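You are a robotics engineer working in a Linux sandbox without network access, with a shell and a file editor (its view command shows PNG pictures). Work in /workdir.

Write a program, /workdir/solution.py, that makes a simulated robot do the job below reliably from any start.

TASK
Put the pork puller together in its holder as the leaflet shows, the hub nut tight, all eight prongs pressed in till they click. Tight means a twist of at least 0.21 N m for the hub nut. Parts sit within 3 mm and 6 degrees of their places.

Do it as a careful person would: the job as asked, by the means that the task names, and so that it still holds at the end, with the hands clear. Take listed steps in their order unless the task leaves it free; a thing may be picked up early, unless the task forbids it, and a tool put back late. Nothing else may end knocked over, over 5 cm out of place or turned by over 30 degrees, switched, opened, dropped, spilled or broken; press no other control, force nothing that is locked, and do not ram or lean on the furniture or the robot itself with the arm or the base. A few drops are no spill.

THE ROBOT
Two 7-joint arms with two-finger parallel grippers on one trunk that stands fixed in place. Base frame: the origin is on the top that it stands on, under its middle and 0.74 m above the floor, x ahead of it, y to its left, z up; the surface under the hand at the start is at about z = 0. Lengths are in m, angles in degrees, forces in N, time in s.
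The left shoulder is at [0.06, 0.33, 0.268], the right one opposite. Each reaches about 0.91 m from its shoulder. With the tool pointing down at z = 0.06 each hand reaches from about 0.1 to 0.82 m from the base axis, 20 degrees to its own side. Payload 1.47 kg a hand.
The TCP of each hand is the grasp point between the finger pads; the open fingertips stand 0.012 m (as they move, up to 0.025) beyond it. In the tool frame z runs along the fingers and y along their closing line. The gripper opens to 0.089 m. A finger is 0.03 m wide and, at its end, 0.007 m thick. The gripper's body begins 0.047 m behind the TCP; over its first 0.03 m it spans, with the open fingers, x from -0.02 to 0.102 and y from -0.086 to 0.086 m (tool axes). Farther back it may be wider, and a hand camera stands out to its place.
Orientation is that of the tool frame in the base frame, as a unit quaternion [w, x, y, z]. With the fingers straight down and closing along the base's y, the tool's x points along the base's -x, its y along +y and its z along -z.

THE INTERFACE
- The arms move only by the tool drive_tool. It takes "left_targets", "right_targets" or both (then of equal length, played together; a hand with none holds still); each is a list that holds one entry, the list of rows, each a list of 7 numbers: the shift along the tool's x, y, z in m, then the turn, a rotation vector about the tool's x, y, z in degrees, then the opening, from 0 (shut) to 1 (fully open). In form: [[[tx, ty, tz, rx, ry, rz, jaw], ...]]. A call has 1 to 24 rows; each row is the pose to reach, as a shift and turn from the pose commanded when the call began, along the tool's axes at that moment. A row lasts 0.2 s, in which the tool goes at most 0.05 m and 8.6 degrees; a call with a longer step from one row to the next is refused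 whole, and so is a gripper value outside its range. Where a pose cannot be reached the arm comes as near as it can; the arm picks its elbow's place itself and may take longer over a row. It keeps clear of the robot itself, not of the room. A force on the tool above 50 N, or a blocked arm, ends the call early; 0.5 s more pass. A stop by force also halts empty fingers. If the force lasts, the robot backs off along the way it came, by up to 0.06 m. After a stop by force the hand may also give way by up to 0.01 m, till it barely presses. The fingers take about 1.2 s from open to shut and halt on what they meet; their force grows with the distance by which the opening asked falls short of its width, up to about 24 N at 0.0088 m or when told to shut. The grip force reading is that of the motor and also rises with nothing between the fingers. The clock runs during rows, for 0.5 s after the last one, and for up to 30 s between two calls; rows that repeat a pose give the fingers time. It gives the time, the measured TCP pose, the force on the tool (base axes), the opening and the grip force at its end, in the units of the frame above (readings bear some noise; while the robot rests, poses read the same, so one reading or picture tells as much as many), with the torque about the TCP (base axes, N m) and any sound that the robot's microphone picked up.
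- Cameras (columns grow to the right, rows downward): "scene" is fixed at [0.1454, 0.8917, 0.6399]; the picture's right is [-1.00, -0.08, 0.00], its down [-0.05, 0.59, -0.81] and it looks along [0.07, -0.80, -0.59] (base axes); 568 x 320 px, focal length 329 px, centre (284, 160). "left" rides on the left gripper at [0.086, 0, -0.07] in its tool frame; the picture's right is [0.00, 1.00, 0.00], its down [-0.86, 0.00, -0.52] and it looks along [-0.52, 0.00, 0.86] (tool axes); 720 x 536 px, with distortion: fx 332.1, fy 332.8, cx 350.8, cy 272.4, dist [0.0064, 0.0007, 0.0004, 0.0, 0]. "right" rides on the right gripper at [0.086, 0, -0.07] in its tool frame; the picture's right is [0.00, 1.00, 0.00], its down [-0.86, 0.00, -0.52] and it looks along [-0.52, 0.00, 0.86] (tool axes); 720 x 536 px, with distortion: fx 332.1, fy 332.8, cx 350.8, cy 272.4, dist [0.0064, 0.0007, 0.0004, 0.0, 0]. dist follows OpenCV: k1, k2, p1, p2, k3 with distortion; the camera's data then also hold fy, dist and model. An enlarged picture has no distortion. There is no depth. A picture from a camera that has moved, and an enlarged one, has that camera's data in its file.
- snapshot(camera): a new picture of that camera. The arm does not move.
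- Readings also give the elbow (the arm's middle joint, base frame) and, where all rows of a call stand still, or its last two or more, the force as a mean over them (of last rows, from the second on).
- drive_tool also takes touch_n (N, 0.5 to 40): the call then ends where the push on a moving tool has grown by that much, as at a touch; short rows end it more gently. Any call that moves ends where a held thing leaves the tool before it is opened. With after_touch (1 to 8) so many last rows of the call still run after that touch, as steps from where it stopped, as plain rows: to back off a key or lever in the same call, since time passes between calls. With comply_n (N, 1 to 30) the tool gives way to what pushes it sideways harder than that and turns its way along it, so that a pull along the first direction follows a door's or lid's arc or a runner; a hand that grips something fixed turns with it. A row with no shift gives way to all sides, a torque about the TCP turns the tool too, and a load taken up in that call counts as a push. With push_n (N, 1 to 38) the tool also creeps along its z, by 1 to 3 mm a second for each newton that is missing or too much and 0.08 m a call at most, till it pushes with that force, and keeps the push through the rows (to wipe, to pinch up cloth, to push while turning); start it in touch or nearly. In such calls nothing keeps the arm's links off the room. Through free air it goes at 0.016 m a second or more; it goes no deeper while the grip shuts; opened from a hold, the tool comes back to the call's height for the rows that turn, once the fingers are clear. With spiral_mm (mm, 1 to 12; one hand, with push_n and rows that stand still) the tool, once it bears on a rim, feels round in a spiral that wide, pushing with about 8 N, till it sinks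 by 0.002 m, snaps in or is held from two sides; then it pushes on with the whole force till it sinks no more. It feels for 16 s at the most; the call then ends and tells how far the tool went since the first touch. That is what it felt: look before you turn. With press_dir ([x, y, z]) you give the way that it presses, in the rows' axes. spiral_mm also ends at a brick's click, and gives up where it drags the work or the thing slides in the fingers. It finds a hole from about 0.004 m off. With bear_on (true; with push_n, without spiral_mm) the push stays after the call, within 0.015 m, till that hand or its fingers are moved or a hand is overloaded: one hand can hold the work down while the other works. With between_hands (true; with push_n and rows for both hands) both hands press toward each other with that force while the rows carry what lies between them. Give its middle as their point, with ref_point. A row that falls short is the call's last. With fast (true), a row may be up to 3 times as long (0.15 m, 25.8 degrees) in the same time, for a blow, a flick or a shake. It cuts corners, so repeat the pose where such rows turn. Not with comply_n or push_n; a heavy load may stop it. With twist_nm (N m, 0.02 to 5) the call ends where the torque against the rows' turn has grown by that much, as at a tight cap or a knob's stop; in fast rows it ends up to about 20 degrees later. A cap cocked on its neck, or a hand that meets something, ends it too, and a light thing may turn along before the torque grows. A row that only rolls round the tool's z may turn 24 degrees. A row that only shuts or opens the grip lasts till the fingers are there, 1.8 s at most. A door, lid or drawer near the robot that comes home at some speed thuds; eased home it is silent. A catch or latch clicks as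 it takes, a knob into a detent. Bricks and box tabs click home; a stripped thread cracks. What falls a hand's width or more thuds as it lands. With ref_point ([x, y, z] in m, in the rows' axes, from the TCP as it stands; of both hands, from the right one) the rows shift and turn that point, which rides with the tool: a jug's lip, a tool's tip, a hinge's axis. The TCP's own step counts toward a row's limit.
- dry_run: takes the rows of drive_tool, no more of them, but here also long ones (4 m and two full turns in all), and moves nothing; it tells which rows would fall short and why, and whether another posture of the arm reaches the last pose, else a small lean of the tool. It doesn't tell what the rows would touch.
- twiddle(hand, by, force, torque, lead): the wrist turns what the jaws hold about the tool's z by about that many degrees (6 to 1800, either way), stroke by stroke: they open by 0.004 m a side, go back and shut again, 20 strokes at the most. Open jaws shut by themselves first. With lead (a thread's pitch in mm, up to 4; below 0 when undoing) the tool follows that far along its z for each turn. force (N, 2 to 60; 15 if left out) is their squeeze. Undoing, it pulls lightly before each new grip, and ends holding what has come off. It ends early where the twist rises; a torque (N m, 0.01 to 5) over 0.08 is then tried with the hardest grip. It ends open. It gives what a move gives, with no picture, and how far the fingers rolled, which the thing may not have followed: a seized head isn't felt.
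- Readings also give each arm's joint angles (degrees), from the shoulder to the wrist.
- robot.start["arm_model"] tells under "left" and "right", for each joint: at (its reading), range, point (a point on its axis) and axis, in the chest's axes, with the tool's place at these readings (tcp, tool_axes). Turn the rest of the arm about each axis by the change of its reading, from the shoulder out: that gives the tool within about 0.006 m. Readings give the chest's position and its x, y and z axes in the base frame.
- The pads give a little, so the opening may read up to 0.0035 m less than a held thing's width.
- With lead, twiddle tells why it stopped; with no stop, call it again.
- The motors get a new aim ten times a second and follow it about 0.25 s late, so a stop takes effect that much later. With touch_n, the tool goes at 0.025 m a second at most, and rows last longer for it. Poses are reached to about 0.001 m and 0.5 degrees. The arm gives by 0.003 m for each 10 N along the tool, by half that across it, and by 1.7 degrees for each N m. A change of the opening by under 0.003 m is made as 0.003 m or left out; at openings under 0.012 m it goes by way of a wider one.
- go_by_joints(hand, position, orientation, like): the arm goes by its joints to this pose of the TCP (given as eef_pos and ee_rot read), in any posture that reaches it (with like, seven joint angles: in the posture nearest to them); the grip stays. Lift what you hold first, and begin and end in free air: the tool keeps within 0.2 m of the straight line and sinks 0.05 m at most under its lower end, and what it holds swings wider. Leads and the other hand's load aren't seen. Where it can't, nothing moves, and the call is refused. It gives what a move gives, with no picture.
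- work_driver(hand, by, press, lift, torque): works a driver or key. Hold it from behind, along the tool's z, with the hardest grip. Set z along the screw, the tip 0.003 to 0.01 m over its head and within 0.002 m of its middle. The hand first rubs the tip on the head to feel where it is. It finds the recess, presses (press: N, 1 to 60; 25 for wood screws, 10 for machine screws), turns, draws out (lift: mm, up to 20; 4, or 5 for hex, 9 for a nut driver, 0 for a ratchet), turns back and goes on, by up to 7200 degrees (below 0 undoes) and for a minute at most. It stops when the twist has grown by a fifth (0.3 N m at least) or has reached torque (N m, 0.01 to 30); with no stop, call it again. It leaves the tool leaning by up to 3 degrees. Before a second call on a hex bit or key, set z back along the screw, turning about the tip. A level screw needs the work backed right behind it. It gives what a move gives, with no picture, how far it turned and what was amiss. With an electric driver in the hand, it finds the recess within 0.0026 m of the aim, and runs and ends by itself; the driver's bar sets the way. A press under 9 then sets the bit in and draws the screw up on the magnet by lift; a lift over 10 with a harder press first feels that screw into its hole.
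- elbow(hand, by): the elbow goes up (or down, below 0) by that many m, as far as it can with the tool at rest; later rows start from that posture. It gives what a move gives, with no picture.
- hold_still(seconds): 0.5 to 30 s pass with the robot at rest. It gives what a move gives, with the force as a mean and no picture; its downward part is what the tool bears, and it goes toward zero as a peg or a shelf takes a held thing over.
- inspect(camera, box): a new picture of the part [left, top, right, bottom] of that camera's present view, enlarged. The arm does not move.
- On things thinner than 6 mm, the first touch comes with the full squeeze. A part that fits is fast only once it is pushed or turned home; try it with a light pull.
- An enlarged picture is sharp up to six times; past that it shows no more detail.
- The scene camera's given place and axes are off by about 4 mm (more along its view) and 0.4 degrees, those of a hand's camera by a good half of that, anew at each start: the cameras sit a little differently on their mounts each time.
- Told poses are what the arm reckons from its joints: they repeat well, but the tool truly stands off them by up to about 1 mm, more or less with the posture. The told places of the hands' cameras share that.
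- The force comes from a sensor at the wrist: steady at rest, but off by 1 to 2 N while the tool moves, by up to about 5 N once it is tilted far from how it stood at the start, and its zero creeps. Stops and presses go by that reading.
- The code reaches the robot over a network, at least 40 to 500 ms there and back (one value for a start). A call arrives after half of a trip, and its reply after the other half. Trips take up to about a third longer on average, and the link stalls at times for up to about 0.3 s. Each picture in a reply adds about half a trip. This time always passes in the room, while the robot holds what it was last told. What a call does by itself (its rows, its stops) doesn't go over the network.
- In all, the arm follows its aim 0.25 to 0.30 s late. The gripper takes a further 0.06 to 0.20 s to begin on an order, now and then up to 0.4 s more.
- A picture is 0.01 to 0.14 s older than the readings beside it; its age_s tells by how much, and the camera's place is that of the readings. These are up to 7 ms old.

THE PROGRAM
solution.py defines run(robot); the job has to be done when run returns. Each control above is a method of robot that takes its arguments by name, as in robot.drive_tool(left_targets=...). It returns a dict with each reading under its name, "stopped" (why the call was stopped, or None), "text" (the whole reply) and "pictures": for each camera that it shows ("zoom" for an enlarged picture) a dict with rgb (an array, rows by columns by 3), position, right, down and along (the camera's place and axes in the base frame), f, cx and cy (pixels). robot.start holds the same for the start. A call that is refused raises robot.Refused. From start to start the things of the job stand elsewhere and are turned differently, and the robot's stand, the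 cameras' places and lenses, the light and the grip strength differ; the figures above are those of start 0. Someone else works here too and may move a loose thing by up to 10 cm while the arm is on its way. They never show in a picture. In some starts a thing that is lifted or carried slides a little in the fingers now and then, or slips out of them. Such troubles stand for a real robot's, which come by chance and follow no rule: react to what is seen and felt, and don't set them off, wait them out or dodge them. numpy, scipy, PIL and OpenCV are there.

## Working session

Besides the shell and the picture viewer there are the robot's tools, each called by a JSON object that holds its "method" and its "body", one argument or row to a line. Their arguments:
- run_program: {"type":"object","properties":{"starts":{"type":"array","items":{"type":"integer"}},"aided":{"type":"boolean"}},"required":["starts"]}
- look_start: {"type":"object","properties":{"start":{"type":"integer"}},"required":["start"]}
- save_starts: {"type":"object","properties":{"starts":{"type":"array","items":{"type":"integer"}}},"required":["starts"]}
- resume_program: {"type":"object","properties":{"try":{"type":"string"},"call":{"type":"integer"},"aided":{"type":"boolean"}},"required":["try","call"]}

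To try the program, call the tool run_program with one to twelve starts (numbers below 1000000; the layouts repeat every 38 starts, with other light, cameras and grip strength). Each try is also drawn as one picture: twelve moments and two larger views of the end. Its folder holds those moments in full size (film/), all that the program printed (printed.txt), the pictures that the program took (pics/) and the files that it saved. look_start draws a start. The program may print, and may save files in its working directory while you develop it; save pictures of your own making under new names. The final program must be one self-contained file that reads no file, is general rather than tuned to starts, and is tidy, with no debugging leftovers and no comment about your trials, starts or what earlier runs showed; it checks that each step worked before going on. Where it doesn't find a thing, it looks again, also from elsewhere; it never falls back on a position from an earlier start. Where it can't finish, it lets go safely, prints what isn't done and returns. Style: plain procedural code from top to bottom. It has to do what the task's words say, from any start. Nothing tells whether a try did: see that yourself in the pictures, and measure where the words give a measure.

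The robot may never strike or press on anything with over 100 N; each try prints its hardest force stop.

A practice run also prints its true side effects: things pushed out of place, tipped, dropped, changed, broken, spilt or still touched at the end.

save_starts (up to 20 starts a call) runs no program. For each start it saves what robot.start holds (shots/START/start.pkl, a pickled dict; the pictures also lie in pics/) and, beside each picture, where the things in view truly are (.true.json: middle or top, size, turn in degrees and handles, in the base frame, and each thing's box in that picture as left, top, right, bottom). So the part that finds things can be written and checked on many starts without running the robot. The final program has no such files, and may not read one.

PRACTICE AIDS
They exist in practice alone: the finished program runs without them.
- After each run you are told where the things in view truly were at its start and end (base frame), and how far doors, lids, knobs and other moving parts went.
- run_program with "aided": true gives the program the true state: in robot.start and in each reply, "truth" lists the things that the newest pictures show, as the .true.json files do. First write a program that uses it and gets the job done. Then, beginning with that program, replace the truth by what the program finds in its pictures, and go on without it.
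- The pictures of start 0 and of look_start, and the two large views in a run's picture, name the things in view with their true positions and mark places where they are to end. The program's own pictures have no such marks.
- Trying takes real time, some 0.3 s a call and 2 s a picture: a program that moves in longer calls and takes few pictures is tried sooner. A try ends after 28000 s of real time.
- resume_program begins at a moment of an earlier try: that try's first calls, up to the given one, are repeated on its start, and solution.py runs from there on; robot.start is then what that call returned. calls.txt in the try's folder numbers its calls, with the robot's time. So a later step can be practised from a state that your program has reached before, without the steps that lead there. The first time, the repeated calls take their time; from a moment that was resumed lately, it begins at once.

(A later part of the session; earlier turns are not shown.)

{"method": "run_program", "body": {
  "starts": [1],
  "aided": true
}}

```text
start 1: the program ran to its end; ended at 452 s after 144 calls; force stops 0; side effects: none; picture: runs/013_start1/film.png
truly, at the start (base frame, m): drive shaft middle [0.14, -0.003, 0.092], turned -78.0 degrees; splash guard middle [0.294, 0.345, 0.011], turned 153.0 degrees; spacer sleeve middle [0.417, 0.599, 0.018], turned 15.0 degrees; prong disc middle [0.214, 0.612, 0.012], turned -180.0 degrees; hub nut middle [0.441, 0.419, 0.009], turned 54.0 degrees; long prong middle [0.183, -0.061, 0.054], turned -78.0 degrees; long prong middle [0.192, -0.108, 0.054], turned -78.0 degrees; long prong middle [0.202, -0.155, 0.054], turned -78.0 degrees; long prong middle [0.211, -0.202, 0.054], turned -78.0 degrees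; leaflet middle [0.592, 0.164, 0.133], turned -89.0 degrees; drying rack middle [0.161, -0.103, 0.022], turned -78.0 degrees
truly, at the end (base frame, m): drive shaft middle [0.27, 0.15, 0.094], turned -90.0 degrees; splash guard middle [0.27, 0.15, 0.085], turned 113.0 degrees; spacer sleeve middle [0.27, 0.15, 0.114], turned -61.0 degrees; prong disc middle [0.271, 0.15, 0.144], turned 90.0 degrees; hub nut middle [0.27, 0.15, 0.165], turned -19.0 degrees; long prong middle [0.183, -0.061, 0.054], turned -78.0 degrees; long prong middle [0.192, -0.108, 0.054], turned -78.0 degrees; long prong middle [0.202, -0.155, 0.054], turned -78.0 degrees; long prong middle [0.211, -0.202, 0.054], turned -78.0 degrees; short prong middle [0.124, -0.073, 0.043], turned -78.0 degrees; short prong middle [0.133, -0.12, 0.043], turned -78.0 degrees; short prong middle [0.143, -0.167, 0.043], turned -78.0 degrees; short prong middle [0.153, -0.214, 0.043], turned -78.0 degrees; drying rack middle [0.161, -0.103, 0.022], turned -78.0 degrees
the fingers met something on the way down to the disc
the left hand did not get where it was sent
the left hand did not get where it was sent
the left hand did not get where it was sent
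```

```bash
cd /workdir; grep -v "^\[[0-9]*\]       \. " runs/013_start1/log.txt | cut -c1-200; tail -32 runs/013_start1/log.txt | grep " \. " | cut -c1-200
```

```text
[11] travel left to [0.25 0.55 0.37] top 0.370 slack 30.0
[12] travel left to [0.35 0.37 0.37] top 0.370 slack 30.0
[15] travel left to [0.3  0.16 0.37] top 0.370 slack 30.0
[18] travel left to [0.25 0.55 0.37] top 0.370 slack 30.0
[22] travel right to [ 0.25 -0.55  0.37] top 0.370 slack 30.0
[23] travel right to [ 0.35 -0.37  0.37] top 0.370 slack 30.0
[26] travel right to [ 0.3  -0.16  0.37] top 0.370 slack 30.0
[29] find leaflet (497.7 162.4 0.0 y-89.0 t33.0) q0.84 (496.7 251.0 0.0 y-89.0 t33.0) q0.57
[29] find holder (271.6 145.4 0.0 y-0.4 t0.0) q0.54 (270.7 145.4 0.0 y179.7 t0.0) q0.44
[29] find rack (163.1 -103.9 0.0 y-78.5 t0.0) q0.51 (173.0 -116.7 0.0 y101.0 t0.0) q0.16
[29] find guard (295.6 344.9 0.0 y0.0 t0.0) q0.56
[29] find disc (214.6 610.6 0.0 y0.2 t0.0) q0.42 (214.6 610.6 0.0 y74.3 t0.0) q0.24
[29] find sleeve (417.9 597.8 0.0 y0.0 t0.0) q0.72 (417.1 597.9 0.0 y0.0 t0.0) q0.71
[29] find nut (441.1 418.6 0.0 y0.0 t0.0) q0.77 (441.1 418.6 0.0 y0.0 t0.0) q0.76
[29] travel right to [0.27 0.14 0.22] top 0.363 slack 20.0
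[44]    fit#1 v7 holder (268.8 150.4 -3.3 y-0.1 t0.3) moved [-2.83  5.06 -3.27] q0.80
[44] travel right to [0.27 0.14 0.22] top 0.220 slack 27.5
[48]    fit#2 v8 holder (268.8 147.9 -2.7 y-0.1 t0.4) moved [-2.77  2.5  -2.65] q0.70
[48] travel right to [0.27 0.14 0.22] top 0.220 slack 30.0
[53]    fit#3 v9 holder (271.6 148.6 -1.7 y-0.1 t0.7) moved [-0.03  3.26 -1.7 ] q0.66
[53] travel right to [0.27 0.14 0.22] top 0.220 slack 20.0
[58]    fit#4 v10 holder (271.2 150.5 -2.3 y-0.2 t0.5) moved [-0.46  5.09 -2.31] q0.74
[58] calibrate right [-0.52 -0.21 -3.01] [-0.07 -0.07 -0.02] (270.1 149.3 0.0 y-0.1 t0.0) rms 0.69
[58] travel right to [ 0.25 -0.55  0.37] top 0.370 slack 24.1
[73] travel left to [0.27 0.15 0.22] top 0.365 slack 20.0
[81]    fit#5 v11 holder (271.9 147.0 -0.6 y0.1 t0.6) moved [ 1.83 -2.22 -0.57] q0.78
[81] travel left to [0.27 0.15 0.22] top 0.220 slack 27.5
[86]    fit#6 v12 holder (272.2 149.1 -1.0 y0.1 t0.3) moved [ 2.1  -0.13 -1.  ] q0.78
[86] travel left to [0.27 0.15 0.22] top 0.220 slack 30.0
[90]    fit#7 v13 holder (270.3 149.5 -0.5 y0.0 t0.4) moved [ 0.21  0.27 -0.51] q0.76
[90] travel left to [0.27 0.15 0.22] top 0.220 slack 20.0
[95]    fit#8 v14 holder (270.1 147.3 -1.2 y0.0 t0.2) moved [ 0.01 -1.98 -1.22] q0.72
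[95] calibrate left [ 1.   -0.45 -1.21] [-0.03  0.04 -0.  ] (271.0 148.3 0.0 y0.1 t0.0) rms 0.45
[95] plan shaft (np.float64(1.1172951958984256), 'left', 0, 30, 300)
[100] travel left to [ 0.14 -0.    0.21] top 0.227 slack 2.0
[105]    fit#9 v15 rack+ (160.8 -103.8 -0.0 y-78.2 t0.0) moved [-2.3   0.12 -0.  ] q0.57
[105]    fit#10 v15 shaft (139.8 -3.6 14.0 y-78.2 t0.1) moved [-0.   -0.12 -0.02] q0.56
[111]    fit#11 v16 rack+ (160.7 -104.0 -0.0 y-78.4 t0.0) moved [-0.06 -0.22  0.  ] q0.51
[111]    fit#12 v16 shaft (140.1 -3.6 14.0 y-78.4 t0.0) moved [-0.02 -0.03 -0.04] q0.51
[114]    truth gripped shaft: mine-true [-0.17 -0.82  0.  ] yaw -78.4/-78.0 tilt 0.0/0
[116] travel left to [0.27 0.15 0.2 ] top 0.202 slack 2.0
[119]    fit#13 v17 shaft (270.4 149.8 79.8 y-89.7 t0.5) moved [-0.07  0.43 -1.71] q0.63
[119]    slide [-0.63  0.11  1.71] [0.13 0.11 0.  ] q0.63
[119]    fit#14 v17 holder (269.9 149.5 -0.2 y-0.1 t0.0) moved [-0.18  0.26 -0.2 ] q0.85
[119]    truth above shaft: mine-true [-0.3  -0.03 -1.21] yaw -89.7/-90.0 tilt 0.5/1
[126]    depth 36.9 of 35.5
[129]    fit#15 v18 shaft (269.9 149.5 14.3 y-90.1 t0.1) moved [-0.04 -0.04 -1.67] q0.65
[129]    truth placed shaft: mine-true [-0.11 -0.49  0.  ] yaw -90.1/-90.0 tilt 0.0/0
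[129] plan guard (np.float64(6.453025146065954), 'left', 0, 0, 315)
[133] travel left to [0.3  0.34 0.07] top 0.214 slack 0.9
[137]    fit#16 v19 guard (293.4 345.0 -1.5 y0.0 t0.0) moved [-2.24  0.03 -1.5 ] q0.88
[145]    fit#17 v20 guard (293.5 345.2 -1.7 y0.0 t0.0) moved [ 0.06  0.26 -0.16] q0.90
[148]    truth gripped guard: mine-true [-0.54 -0.37 -1.66] yaw 0.0/153.0 tilt 0.0/0
[149] travel left to [0.27 0.15 0.24] top 0.236 slack 3.6
[152]    fit#18 v21 guard (270.6 148.7 201.6 y-44.9 t0.1) moved [ 0.18 -0.41 -0.32] q0.88
[152]    slide [0.37 0.13 0.31] [-0.08  0.14 -0.  ] q0.88
[152]    truth above guard: mine-true [-0.41 -0.24 -1.37] yaw -44.9/113.0 tilt 0.1/0
[160]    depth 73.8 of 98.0
[163]    fit#19 v22 guard (269.4 149.2 72.6 y-45.1 t0.2) moved [-0.45 -0.27 -1.41] q0.92
[163]    truth placed guard: mine-true [-0.11 -0.49 -0.  ] yaw -45.1/112.0 tilt 0.0/0
[163] plan sleeve (np.float64(3.017998893031478), 'left', 0, 30, 315)
[163] travel left to [0.42 0.6  0.07] top 0.235 slack 2.0
[171]    fit#20 v23 sleeve (417.2 598.2 -0.9 y0.0 t0.0) moved [-0.67  0.41 -0.95] q0.85
[175]    fit#21 v24 sleeve (416.7 598.3 -1.4 y0.0 t0.0) moved [-0.5   0.09 -0.42] q0.86
[181]    truth gripped sleeve: mine-true [-0.47 -0.37 -1.36] yaw 0.0/15.0 tilt 0.0/0
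[182] travel left to [0.27 0.15 0.24] top 0.241 slack 0.7
[187]    fit#22 v25 sleeve (270.3 149.2 202.2 y-75.0 t0.2) moved [ 0.91 -0.72  0.12] q0.78
[187]    slide [ 1.13 -0.12 -0.11] [ 0.02  0.06 -0.  ] q0.78
[187]    fit#23 v25 shaft (269.6 149.5 16.0 y-90.1 t0.0) moved [-0.28 -0.04 -0.05] q0.66
[187]    truth above sleeve: mine-true [-0.77  0.25 -0.85] yaw -75.0/-61.0 tilt 0.2/0
[194]    depth 77.0 of 76.0
[198]    fit#24 v26 sleeve (269.7 149.4 94.5 y-75.1 t0.1) moved [ 0.   -0.09 -1.48] q0.91
[198]    truth placed sleeve: mine-true [-0.31 -0.47  0.  ] yaw -75.1/-61.0 tilt 0.0/0
[198] plan disc (np.float64(6.946839151740138), 'left', 0, 45, 315)
[200] travel left to [0.21 0.61 0.07] top 0.235 slack 5.4
[206]    fit#25 v27 disc (213.4 611.1 -0.1 y0.1 t0.0) moved [-1.14  0.51 -0.13] q0.68
[212] plan disc (np.float64(7.026900123267802), 'left', 0, 45, 315)
[212] travel left to [0.21 0.61 0.07] top 0.074 slack 5.4
[214]    fit#26 v28 disc (213.6 611.2 -0.1 y0.1 t0.0) moved [0.17 0.11 0.07] q0.69
[220]    fit#27 v29 disc (213.3 611.4 -0.3 y0.1 t0.0) moved [-0.3   0.23 -0.23] q0.66
[224]    truth gripped disc: mine-true [-0.96 -0.3  -0.44] yaw 0.1/-180.0 tilt 0.0/0
[225] travel left to [0.27 0.15 0.23] top 0.235 slack 1.4
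[230]    fit#28 v30 disc (271.8 147.6 199.9 y-90.1 t0.2) moved [ 2.13 -1.44 -0.04] q0.71
[230]    slide [ 2.48 -0.47  0.04] [ 0.05  0.12 -0.14] q0.71
[230]    truth above disc: mine-true [-0.12 -0.42 -0.28] yaw -90.1/90.0 tilt 0.2/0
[237]    depth 40.2 of 40.0
[240]    fit#29 v31 disc (269.8 149.1 131.9 y-90.0 t0.1) moved [ 0.11 -0.46 -0.14] q0.72
[240]    truth placed disc: mine-true [-0.31  0.53 -0.15] yaw -90.1/90.0 tilt 0.0/0
[240] plan nut (np.float64(7.532005805037741), 'left', 0, 15, 315)
[244] travel left to [0.44 0.42 0.07] top 0.235 slack 16.4
[248]    fit#30 v32 nut (441.0 418.5 -0.5 y0.0 t0.0) moved [-0.06 -0.02 -0.47] q0.64
[255]    fit#31 v33 nut (441.2 418.2 -0.5 y0.0 t0.0) moved [ 0.19 -0.3  -0.02] q0.59
[258]    truth gripped nut: mine-true [ 0.28 -0.98 -0.49] yaw -0.0/54.0 tilt 0.0/0
[259] travel left to [0.27 0.15 0.23] top 0.231 slack 1.6
[263]    fit#32 v34 nut (270.2 149.5 201.5 y-60.1 t0.3) moved [ 0.87 -0.26 -0.2 ] q0.70
[263]    slide [ 0.8  -0.42  0.2 ] [ 0.04 -0.02 -0.  ] q0.70
[263]    fit#33 v34 shaft (269.6 149.9 16.0 y-90.1 t0.0) moved [-0.04  0.46  0.08] q0.38
[263]    truth above nut: mine-true [ 0.21 -0.51 -1.49] yaw -60.1/-5.0 tilt 0.3/0
[266]    depth 6.0 of 4.5
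[269]    fit#34 v35 nut (270.0 149.4 162.6 y-60.1 t0.1) moved [ 0.34 -0.6  -4.91] q0.75
[269]    truth placed nut: mine-true [-0.36  0.03  4.5 ] yaw -60.1/-2.0 tilt 0.0/0
[269] travel left to [0.27 0.15 0.22] top 0.221 slack 2.2
[341]    twiddle : 1120.0 strokes: 7(269.6 150.1 192.7 y98.8 t179.2)
[403]    twiddle : 900.0 strokes: 6(270.5 151.8 190.5 y98.3 t179.0)
[429]    ! stopped: the twist at the wrist rose to the torque asked for
[429]    twiddle : 133.0 strokes: 3 stopped: the twist at the wrist rose to the torque asked for(271.4 151.7 190.4 y170.0 t178.5)
[430]    fit#35 v36 nut (269.8 149.4 155.5 y-60.1 t0.1) moved [ 0.14 -0.62 -0.53] q0.69
[430]    truth placed nut: mine-true [-0.36  0.03  0.  ] yaw -60.1/-19.0 tilt 0.0/0
[430]    fit#36 v37 disc (270.6 149.0 132.0 y-89.5 t0.0) moved [ 0.86 -0.57 -0.05] q0.67
[430]    truth placed disc: mine-true [-1.31 -0.47 -0.15] yaw -90.1/90.0 tilt 0.0/0
[430] plan short prong 1 (np.float64(18.599548650891634), 'left', 0, 315, 45)
[436] travel left to [ 0.12 -0.07  0.11] top 0.224 slack 1.8
[442] plan short prong 1 (np.float64(18.599548650891634), 'left', 0, 315, 45)
[442] travel left to [ 0.12 -0.07  0.11] top 0.236 slack 2.0
[447] plan short prong 1 (np.float64(18.599548650891634), 'left', 0, 315, 45)
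[447] travel left to [ 0.12 -0.07  0.11] top 0.259 slack 2.0
[452] end real 361s cpu 32s
[265]       . l n1 (268.5 150.8 204.7 y-45.0 t179.8) err [ 0.18  0.13 -0.19] [0.07 0.01 0.12] F[ 0.3 -0.2 -0.8] o27.5 J[ 14 -42  23 153  17  66 -19] 
[266]       . l n1 (268.7 150.9 194.9 y-45.0 t179.8) err [0.38 0.23 0.51] [0.07 0.01 0.12] F[ 0.2 -0.2 -0.8] o27.5 J[ 14 -41  24 155  17  64 -19] 
[269]       . l n1 (268.5 151.0 220.7 y-45.0 t179.6) err [-0.01  0.22  0.05] [ 0.09 -0.15  0.06] F[ 0.2 -0.4 -0.2] o41.5 J[ 14 -43  22 151  16  69 -19] 
[271]       . l n1 (269.3 150.0 221.0 y-40.9 t179.8) err [-0.32  0.   -0.1 ] [-0.15 -0.07 -0.21] F[ 0.1 -0.3  0. ] o41.5 J[ 11 -43  24 151  17  70 -17] 
[273]       . l n1 (269.3 150.1 221.0 y-41.0 t179.8) err [-0.32  0.1  -0.1 ] [-0.15 -0.07 -0.32] F[ 0.1 -0.3  0.1] o41.5 J[ 11 -43  24 151  17  70 -17] 
[275]       . l n1 (270.0 149.8 195.1 y-40.5 t179.7) err [ 0.38 -0.2  -1.  ] [0.12 0.32 0.15] F[ 0.2 -0.2  0. ] o41.5 J[ 12 -41  25 154  18  65 -16] 
[430]       . l n1 (270.9 151.5 225.3 y170.0 t178.4) err [-0.5 -0.2 -0.1] [-0.12 -0.1   0.  ] F[ 0.  -0.2  0. ] o42.0 J[  85  -51  -36  150  -27   75 -123] 
[441]       . l n23 (134.6 -66.4 208.2 y-126.1 t179.8) err [ 10.83   6.92 100.22] [ 0.05  0.16 -2.71] F[-0.1 -0.1  0.1] o31.9 J[ 94 -11 -14 132  -3  59 -44] 
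[442]       . l n2 (134.3 -66.1 268.0 y-126.1 t179.8) err [-0.3  0.3 -0.2] [-0. -0. -0.] F[ 0.  -0.2 -0.1] o31.9 J[ 96 -14 -15 124  -4  69 -43] 
[446]       . l n5 (131.9 -67.2 236.3 y-125.6 t179.8) err [  8.13   6.12 128.32] [ 0.05  0.16 -2.19] F[-0.1 -0.1  0.4] o31.9 J[ 96 -13 -15 128  -3  64 -42] 
[447]       . l n2 (132.1 -66.7 296.6 y-125.6 t179.9) err [0.2 0.5 0.3] [-0.1  -0.05  0.  ] F[-0.2 -0.2  0.1] o31.9 J[ 95 -14 -13 120  -3  73 -42] 
[451]       . l n5 (130.2 -68.9 248.2 y-125.1 t179.7) err [  6.43   4.42 140.22] [ 0.15  0.21 -1.68] F[ 0.  -0.1  0.3] o31.9 J[ 94 -13 -13 127  -3  65 -42] 
[452]       . l n2 (130.3 -68.4 308.3 y-125.1 t179.9) err [0.1 0.5 0.1] [-0.2  -0.11  0.  ] F[ 0.  -0.1  0.2] o31.9 J[ 97 -14 -15 118  -3  75 -41] 
```

View /workdir/runs/013_start1/film.png

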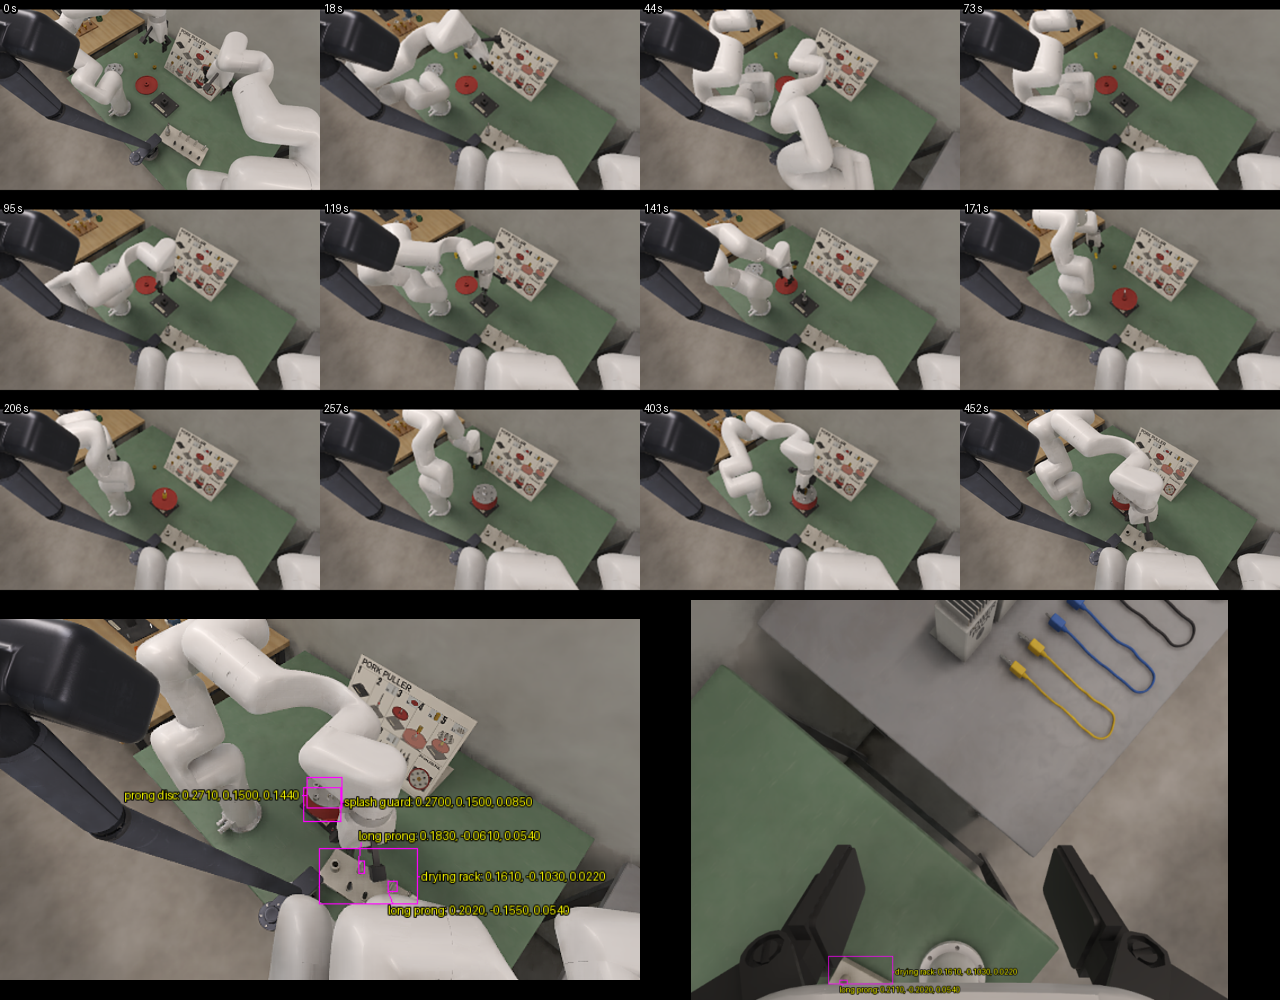

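```bash
cd /workdir; ls; ls runs | tail -5; wc -l src/*.py dev/hooks.py; cat src/a_head.py src/b_shapes.py
```

```text
dev
pics
runs
shots
solution.py
src
start0
012_start59
012_start66
012_start67
012_start74
013_start1
   83 src/a_head.py
   48 src/b_shapes.py
  221 src/c_fit.py
  116 src/d_find.py
  270 src/e_move.py
  372 src/f_task.py
   52 dev/hooks.py
 1162 total
"""Assembles the pork puller in its holder: shaft, guard, sleeve, disc, nut, short and long prongs.

The hand cameras find the parts by colour and measure them by fitting the outlines of their shapes.
A pose is a pair (position, axes); shapes are written in mm, everything else is in m and degrees.
"""
from types import SimpleNamespace

import cv2
import numpy as np
from scipy.optimize import least_squares
from scipy.spatial.transform import Rotation

MM = 1e-3
UP = np.array([0.0, 0.0, 1.0])


# ---------------------------------------------------------------- geometry

def turn(vector):
    return Rotation.from_rotvec(vector, degrees=True).as_matrix()


def turn_of(axes):
    return Rotation.from_matrix(axes).as_rotvec(degrees=True)


def wrap(angle, period=360):
    return (angle + period / 2) % period - period / 2


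def heading(vector):
    return np.degrees(np.arctan2(vector[1], vector[0]))


def length(vector):
    return np.linalg.norm(vector, axis=-1)


def standing(x, y, z=0.0, yaw=0.0):
    return np.array([x, y, z], float), turn(UP * yaw)


def yaw_of(pose):
    return heading(pose[1][:, 0])


def tilt_of(pose):
    return np.degrees(np.arccos(np.clip(pose[1][2, 2], -1, 1)))


def to_base(pose, points):
    return np.asarray(points) @ pose[1].T + pose[0]


def to_local(pose, points):
    return (np.asarray(points) - pose[0]) @ pose[1]


def chain(first, second):
    return to_base(first, second[0]), first[1] @ second[1]


def inverse(pose):
    return -pose[0] @ pose[1], pose[1].T


# ---------------------------------------------------------------- shapes

def turned(outer, inner=(), at=(0, 0)):
    """A round solid, given by (radius, height) points of its outside and of its bore."""
    return dict(at=np.array([*at, 0]) * MM, outer=np.array(outer) * MM, inner=np.array(inner).reshape(-1, 2) * MM)


def block(x, y, z):
    low, high = np.array([x, y, z]).T * MM
    return dict(low=low, high=high)


def set_at(shape, place):
    """The shape moved by so many mm."""
    return [{key: value + np.array(place) * MM if key in ('at', 'low', 'high') else value for key, value in solid.items()}
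            for solid in shape]


def prong_shape(height):
    return [turned([(3.9, 0), (4.5, 0.6), (4.5, 10), (6, 10), (6, height - 14), (2.9, height - 0.9), (0, height)])]


def around(radius, angle):
    return radius * np.cos(np.radians(angle)), radius * np.sin(np.radians(angle))


SOCKETS = {'short': [around(39, 45 + 90 * k) for k in range(4)], 'long': [around(56, 90 * k) for k in range(4)]}
RACK_PLACES = {'shaft': (-102.5, 0, 14)}
RACK_PLACES.update({f'{kind} prong {k + 1}': (48 * k - 37.5, y, 15)
                    for kind, y in (('short', -30), ('long', 30)) for k in range(4)})
PRONGS = [name for name in RACK_PLACES if 'prong' in name]
SHAPES = {
    'holder': [block((-58, 58), (-74, 74), (0, 12)), block((-18, 18), (-18, 18), (12, 51.5)),
               block((-8.4, 8.4), (-8.4, 8.4), (51.5, 51.5)), block((-52, -36), (-40, 40), (12.1, 12.1)),
               *[turned([(4.6, 13.3)], at=(x, y)) for x in (-47, 47) for y in (-62, 62)]],
    'rack': [block((-132.5, 132.5), (-55, 55), (0, 13)),
             turned([(14.6, 13), (14.6, 44)], [(9.5, 44)], RACK_PLACES['shaft'][:2]),
             *[turned([(9.4, 13), (9.4, 25)], at=RACK_PLACES[name][:2]) for name in PRONGS]],
    'leaflet': [block((-210, 210), (0, 0), (0, 320))],
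    'shaft': [block((-6, 6), (-6, 6), (1.5, 44.5)),
              turned([(6, 44.5), (6, 50), (12, 50), (12, 58), (6, 58), (6, 136), (4, 138), (4, 155), (3.1, 156)])],
    'guard': [turned([(16, 3.3), (16, 22)], [(6.4, 22)]),
              turned([(78, 0), (78, 9.3)], [(6.4, 0), (6.4, 3.3), (75, 3.3), (75, 9.3)])],
    'sleeve': [turned([(12, 0), (12, 36)], [(7.4, 0), (6.4, 1), (6.4, 35), (7.4, 36)])],
    'disc': [turned([(68, 0), (68, 4), (14, 4), (14, 23.7)], [(6.4, 0), (6.4, 23.7)]),
             *[turned([(9, 4), (9, 15)], [(4.8, 14), (5.8, 15)], at) for ring in SOCKETS.values() for at in ring]],
    'nut': [turned([(14, 0), (14, 18)], [(4.3, 0), (4.3, 18)])],
    **{name: prong_shape(56 if 'short' in name else 78) for name in PRONGS},
}
FULL_RACK = SHAPES['rack'] + [solid for name, place in RACK_PLACES.items() for solid in set_at(SHAPES[name], place)]
LEAFLET_LEAN = turn([-33, 0, 0])
BASES = {'left': np.array([0.06, 0.33, 0]), 'right': np.array([0.06, -0.33, 0])}


def fingertip(opening):
    """How far the fingertips stand beyond the TCP at this opening."""
    return 0.025 - 0.013 * ((opening - 0.015) / 0.074) ** 2


def finger_shape(opening):
    gap, tip = opening / 2 / MM, fingertip(opening) / MM
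    layers = ((16, 7.5, tip - 46, tip), (9, 15, tip - 46, tip - 9), (16, 34, tip - 72, tip - 43))
    return [block((-half, half), sorted((side * gap, side * (gap + thick))), (back, front))
            for side in (-1, 1) for half, thick, back, front in layers]
```

```bash
cd /workdir; cat src/e_move.py
```

```text
# ---------------------------------------------------------------- the robot

job = SimpleNamespace()
FULL_OPENING = 0.0888
SHOULDER = 0.268
OUTWARD = {'left': 1, 'right': -1}
PARKED_JOINTS = [-50, -64, 0, 150, 0, 62, 0]


class Setback(Exception):
    """A step went wrong in a way that a fresh attempt may mend."""


def measured(hand):
    w, x, y, z = job.reading[hand + '_ee_rot']
    return job.reading[hand + '_eef_pos'] + job.offset[hand], Rotation.from_quat([x, y, z, w]).as_matrix()


def opening_of(hand):
    return job.reading[hand + '_opening']


def raised(pose, height):
    return pose[0] + UP * height, pose[1]


def note_reply(reply):
    job.reading = reply
    job.heard += [line for line in reply['text'].split('\n') if line.startswith('heard')]
    log_reply(reply)  #D


def drive(hand, path, **options):
    """Moves the tool along straight lines through the poses. Tells whether it came to the end."""
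    stops, last = [], job.aim[hand]
    for pose in path:
        shift, spin = pose[0] - last[0], turn_of(pose[1] @ last[1].T)
        count = int(max(length(shift) / job.pace, length(spin) / 8)) + 1
        stops += [(last[0] + shift * k / count, turn(spin * k / count) @ last[1]) for k in range(1, count + 1)]
        last = pose
    for first in range(0, len(stops), 24):
        steps = [chain(inverse(job.aim[hand]), stop) for stop in stops[first:first + 24]]
        rows = [[*shift, *turn_of(axes), job.jaw[hand]] for shift, axes in steps]
        note_reply(job.robot.drive_tool(**{hand + '_targets': [np.round(rows, 6).tolist()]}, **options))
        aim, real = stops[first + len(rows) - 1], measured(hand)
        error, twist = real[0] - aim[0], turn_of(real[1] @ aim[1].T)
        arrived = not job.reading['stopped'] and length(error) < 6 * MM
        log_drive(hand, aim, error, twist, len(rows), options)  #D
        share = 0.5 if arrived else 1
        job.aim[hand] = aim[0] + share * error, turn(share * twist) @ aim[1]
        if job.held and opening_of(hand) < GRIPS[job.held].width - 5 * MM:
            name, job.held = job.held, None
            raise Setback(f'the {name} slipped out of the fingers')
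        if not arrived:
            return False
    return True


def trim(hand, pose, point):
    """Drives to the pose, and again till the tool's point that matters is well in place."""
    for _ in range(4):
        drive(hand, [pose])
        if length((to_base(measured(hand), to_local(pose, point)) - point)[:2]) < 0.45 * MM:
            break


def set_fingers(hand, opening):
    job.jaw[hand] = min(opening / FULL_OPENING, 1)
    if abs(opening_of(hand) - opening) > 2 * MM:
        note_reply(job.robot.drive_tool(**{hand + '_targets': [[[0, 0, 0, 0, 0, 0, job.jaw[hand]]]]}))


def told_camera(picture):
    left, _, right = np.linalg.svd(np.array([picture['right'], picture['down'], picture['along']]).T)
    return np.array(picture['position']), left @ right


def make_view(hand, picture):
    position, axes = told_camera(picture)
    return prepare(SimpleNamespace(
        rgb=picture['rgb'], pose=chain((position + job.offset[hand], axes), job.mount_error[hand]),
        focal=np.array([picture['f'], picture.get('fy', picture['f'])]), bulge=picture.get('dist', [0])[0],
        centre=np.array([picture['cx'], picture['cy']]) - 0.5,
        screens=[(finger_shape(opening_of(hand)), measured(hand))]))


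def wide_view(hand):
    view = make_view(hand, job.robot.snapshot(camera=hand)['pictures'][hand])
    view.masks = colour_masks(view)
    return view


def close_view(hand, points, margin):
    """An enlarged picture of the points with a margin (m) around them."""
    first = job.robot.start['pictures'][hand]
    local = to_local(chain(measured(hand), job.camera[hand]), np.reshape(points, (-1, 3)))
    pixels = local[:, :2] / local[:, 2:] * first['f'] + [first['cx'], first['cy']]
    reach = margin / local[:, 2:] * first['f']
    size = np.array(first['rgb'].shape[1::-1])
    low, high = np.clip((pixels - reach).min(0), 0, size), np.clip((pixels + reach).max(0), 0, size)
    half = size / 2 * np.clip(((high - low) / size).max(), 1 / 6, 0.95)
    middle = np.clip((low + high) / 2, half, size - half)
    box = [int(value) for value in (*(middle - half), *(middle + half))]
    return make_view(hand, job.robot.inspect(camera=hand, box=box)['pictures']['zoom'])


# ---------------------------------------------------------------- keeping clear

ARM_BASE = [turned([(64, 0), (64, 12), (50, 12), (50, 170), (65, 170), (65, 340)])]
IDLE_ARM = [turned([(100, 170), (100, 650)])]
MAST = [turned([(62, 0), (62, 150)]), block((-250, 10), (-45, 45), (0, 700))]
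HAND_BODY = [block((-20, 20), (-30, 30), (-77, -47)), block((-40, 40), (-58, 58), (-150, -77)),
             block((20, 104), (-26, 26), (-120, -47))]


def distance(shape, points):
    """How far each point lies from the shape, with its bores filled."""
    gaps = []
    for solid in shape:
        if 'low' in solid:
            gaps.append(length(np.maximum(np.maximum(solid['low'] - points, points - solid['high']), 0)))
            continue
        local, outer = points - solid['at'], solid['outer']
        r, z = length(local[:, :2]), local[:, 2]
        gaps += [np.hypot(np.maximum(r - max(r0, r1), 0), z - np.clip(z, z0, z1))
                 for (r0, z0), (r1, z1) in zip(outer, outer[1:]) if z1 > z0]
    return np.min(gaps, axis=0)


def skin(shape, spacing):
    """Points on the outside of a shape."""
    points = []
    for solid in shape:
        if 'low' in solid:
            ticks = [np.linspace(low, high, int((high - low) / spacing) + 2)
                     for low, high in zip(solid['low'], solid['high'])]
            grid = np.stack(np.meshgrid(*ticks), -1).reshape(-1, 3)
            points.append(grid[((grid == solid['low']) | (grid == solid['high'])).any(1)])
        else:
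            points += [ring_points(solid['at'] + UP * z, r, spacing)[:, :3] for r, z in solid['outer']]
    return np.vstack(points)


def hand_skin(opening):
    return np.vstack([skin(finger_shape(opening), 9 * MM), skin(HAND_BODY, 14 * MM)])


def obstacles(hand, without=()):
    """All that the hand has to keep off: shape, pose, a radius that holds it, and the least gap to leave."""
    other = 'left' if hand == 'right' else 'right'
    origin = standing(0, 0)
    found = [(ARM_BASE, standing(*BASES[hand]), 0.36, 6 * MM), (MAST, origin, 0.8, 6 * MM),
             (ARM_BASE + IDLE_ARM, standing(*BASES[other]), 0.7, 6 * MM),
             ([block((-2000, 2000), (-2000, 2000), (-100, 0))], origin, 3, 2 * MM),
             ([block((job.wall / MM, 2000), (-2000, 2000), (0, 2000))], origin, 3, 10 * MM)]
    for name, pose in job.poses.items():
        if name == 'leaflet':
            found.append(([block((-210, 210), (0, 120), (0, 322))], pose, 0.42, 12 * MM))
        elif name not in without:
            found.append((SHAPES[name], pose, 0.17, 2 * MM))
    return found


def wrist_of(hand, pose):
    """The middle of the wrist, from the shoulder, and the arm's balls (middle and radius) next to the hand."""
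    shoulder, along = BASES[hand] + UP * SHOULDER, pose[1][:, 2]
    inward = shoulder - pose[0] - along * ((shoulder - pose[0]) @ along)
    wrist = pose[0] - 0.247 * along + 0.076 * inward / max(length(inward), 1e-6)
    span = length(wrist - shoulder)
    back = (shoulder - wrist) / span
    level = np.cross(back, UP)
    slope = np.degrees(np.arccos(np.clip((span ** 2 + 0.351 ** 2 - 0.298 ** 2) / (2 * span * 0.351), -1, 1)))
    forearm = turn(slope * level / max(length(level), 1e-6)) @ back
    balls = [pose[0] - along * k for k in (0.17, 0.21, 0.25)] + [wrist + forearm * k for k in (0, 0.06, 0.12, 0.18)]
    return span, np.array(balls)


def spare_room(hand, pose, points, things):
    """For each obstacle, the gap that is left beyond its least gap; last, the same for the arm's reach."""
    span, balls = wrist_of(hand, pose)
    cloud = np.vstack([to_base(pose, points), balls])
    radii = np.r_[np.zeros(len(points)), np.full(len(balls), 0.055)]
    room = np.full(len(things) + 1, 0.05)
    for k, (shape, place, size, least) in enumerate(things):
        near = length(cloud - place[0]) < size + radii + 0.03
        near[len(points):] &= shape is not ARM_BASE
        if near.any():
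            room[k] = min((distance(shape, to_local(place, cloud[near])) - radii[near]).min() - least, 0.05)
    room[-1] = min(span - 0.15, 0.635 - span, (160 - abs(arm_terms(hand, pose)[5])) * MM, 0.05)
    return room


def arm_terms(hand, pose):
    """The pose as bearing and radius about the arm's base, height, the tool's swing (two values) and its roll."""
    away = pose[0] - BASES[hand]
    axes = turn(-UP * heading(away)) @ pose[1] * [1, -1, -1]
    pivot = np.cross(UP, axes[:, 2])
    swing = pivot / max(length(pivot), 1e-9) * tilt_of((None, axes))
    return np.array([heading(away), length(away[:2]), away[2], *swing[:2], heading((turn(-swing) @ axes)[:, 0])])


def arm_pose(hand, terms):
    bearing, radius, height, swing_x, swing_y, roll = terms
    axes = turn(UP * bearing) @ turn([swing_x, swing_y, 0]) @ turn(UP * roll) * [1, -1, -1]
    return BASES[hand] + (*around(radius, bearing), height), axes


def route(hand, goal, height):
    """Poses that rise to the height, swing round the arm's base and come down to the goal."""
    ends = [arm_terms(hand, job.aim[hand]), arm_terms(hand, goal)]
    tops = [np.array([bearing, max(radius, min(0.1 + 0.7 * height, 0.22)) if height > z else radius, max(height, z), *rest])
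            for bearing, radius, z, *rest in ends]
    corners, poses = [ends[0], *tops, ends[1]], []
    for first, second in zip(corners, corners[1:]):
        change = abs(second - first)
        way = length([np.radians(change[0]) * max(first[1], second[1]), *change[1:3]])
        count = int(np.ceil(max(way / job.pace, (change[0] + length(change[3:])) / 8) * 1.05))
        poses += [arm_pose(hand, first + (second - first) * k / count) for k in range(1, count + 1)]
    return poses or [goal]


def travel(hand, goal):
    """Takes the hand and what it holds to the goal, as high as it takes to pass all that is in the way."""
    things, points = obstacles(hand), hand_skin(opening_of(hand))
    if job.held:
        points = np.vstack([points, to_base(job.grip, skin(SHAPES[job.held], 9 * MM))])
    ends = [(pose[0], spare_room(hand, pose, points, things)) for pose in (job.aim[hand], goal)]
    best, best_slack = None, -np.inf
    for height in np.arange(min(job.aim[hand][0][2], goal[0][2], 0.4), 0.45, 0.02):
        path, slack = route(hand, goal, height), np.inf
        for pose in path:
            need = np.min([np.minimum(room - 2 * MM + 0.1 * length(pose[0] - at), 0.02) for at, room in ends], axis=0)
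            need[-1] = min(need[-1], 0)
            slack = min(slack, (spare_room(hand, pose, points, things) - need).min())
            if slack < best_slack:
                break
        if slack > best_slack:
            best, best_slack = path, slack
        if slack >= 0:
            break
    log(f'travel {hand} to {goal[0].round(3)} top {max(p[0][2] for p in best):.3f} slack {best_slack / MM:.1f}')  #D
    if not drive(hand, best):
        raise Setback(f'the {hand} hand did not get where it was sent')


def lookout(hand, bearing):
    """A high pose with the camera looking straight down."""
    return arm_pose(hand, [bearing * OUTWARD[hand], 0.29, 0.37, 0, -31, 0])


def reset_arm(hand):
    """From high up, folds the arm into its resting posture at its own side."""
    position, axes = lookout(hand, 50)
    x, y, z, w = Rotation.from_matrix(axes).as_quat()
    note_reply(job.robot.go_by_joints(hand=hand, position=position.tolist(), orientation=[w, x, y, z], like=PARKED_JOINTS))
    job.aim[hand] = measured(hand)


def park(hand):
    if length(job.aim[hand][0] - lookout(hand, 50)[0]) > 0.02:
        travel(hand, lookout(hand, 50))
        if np.abs(np.subtract(job.reading[hand + '_joint angles'], PARKED_JOINTS)).max() > 10:
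            reset_arm(hand)


def use(hand):
    """Parks the other arm, so that this one has the table to itself."""
    park('left' if hand == 'right' else 'right')
```

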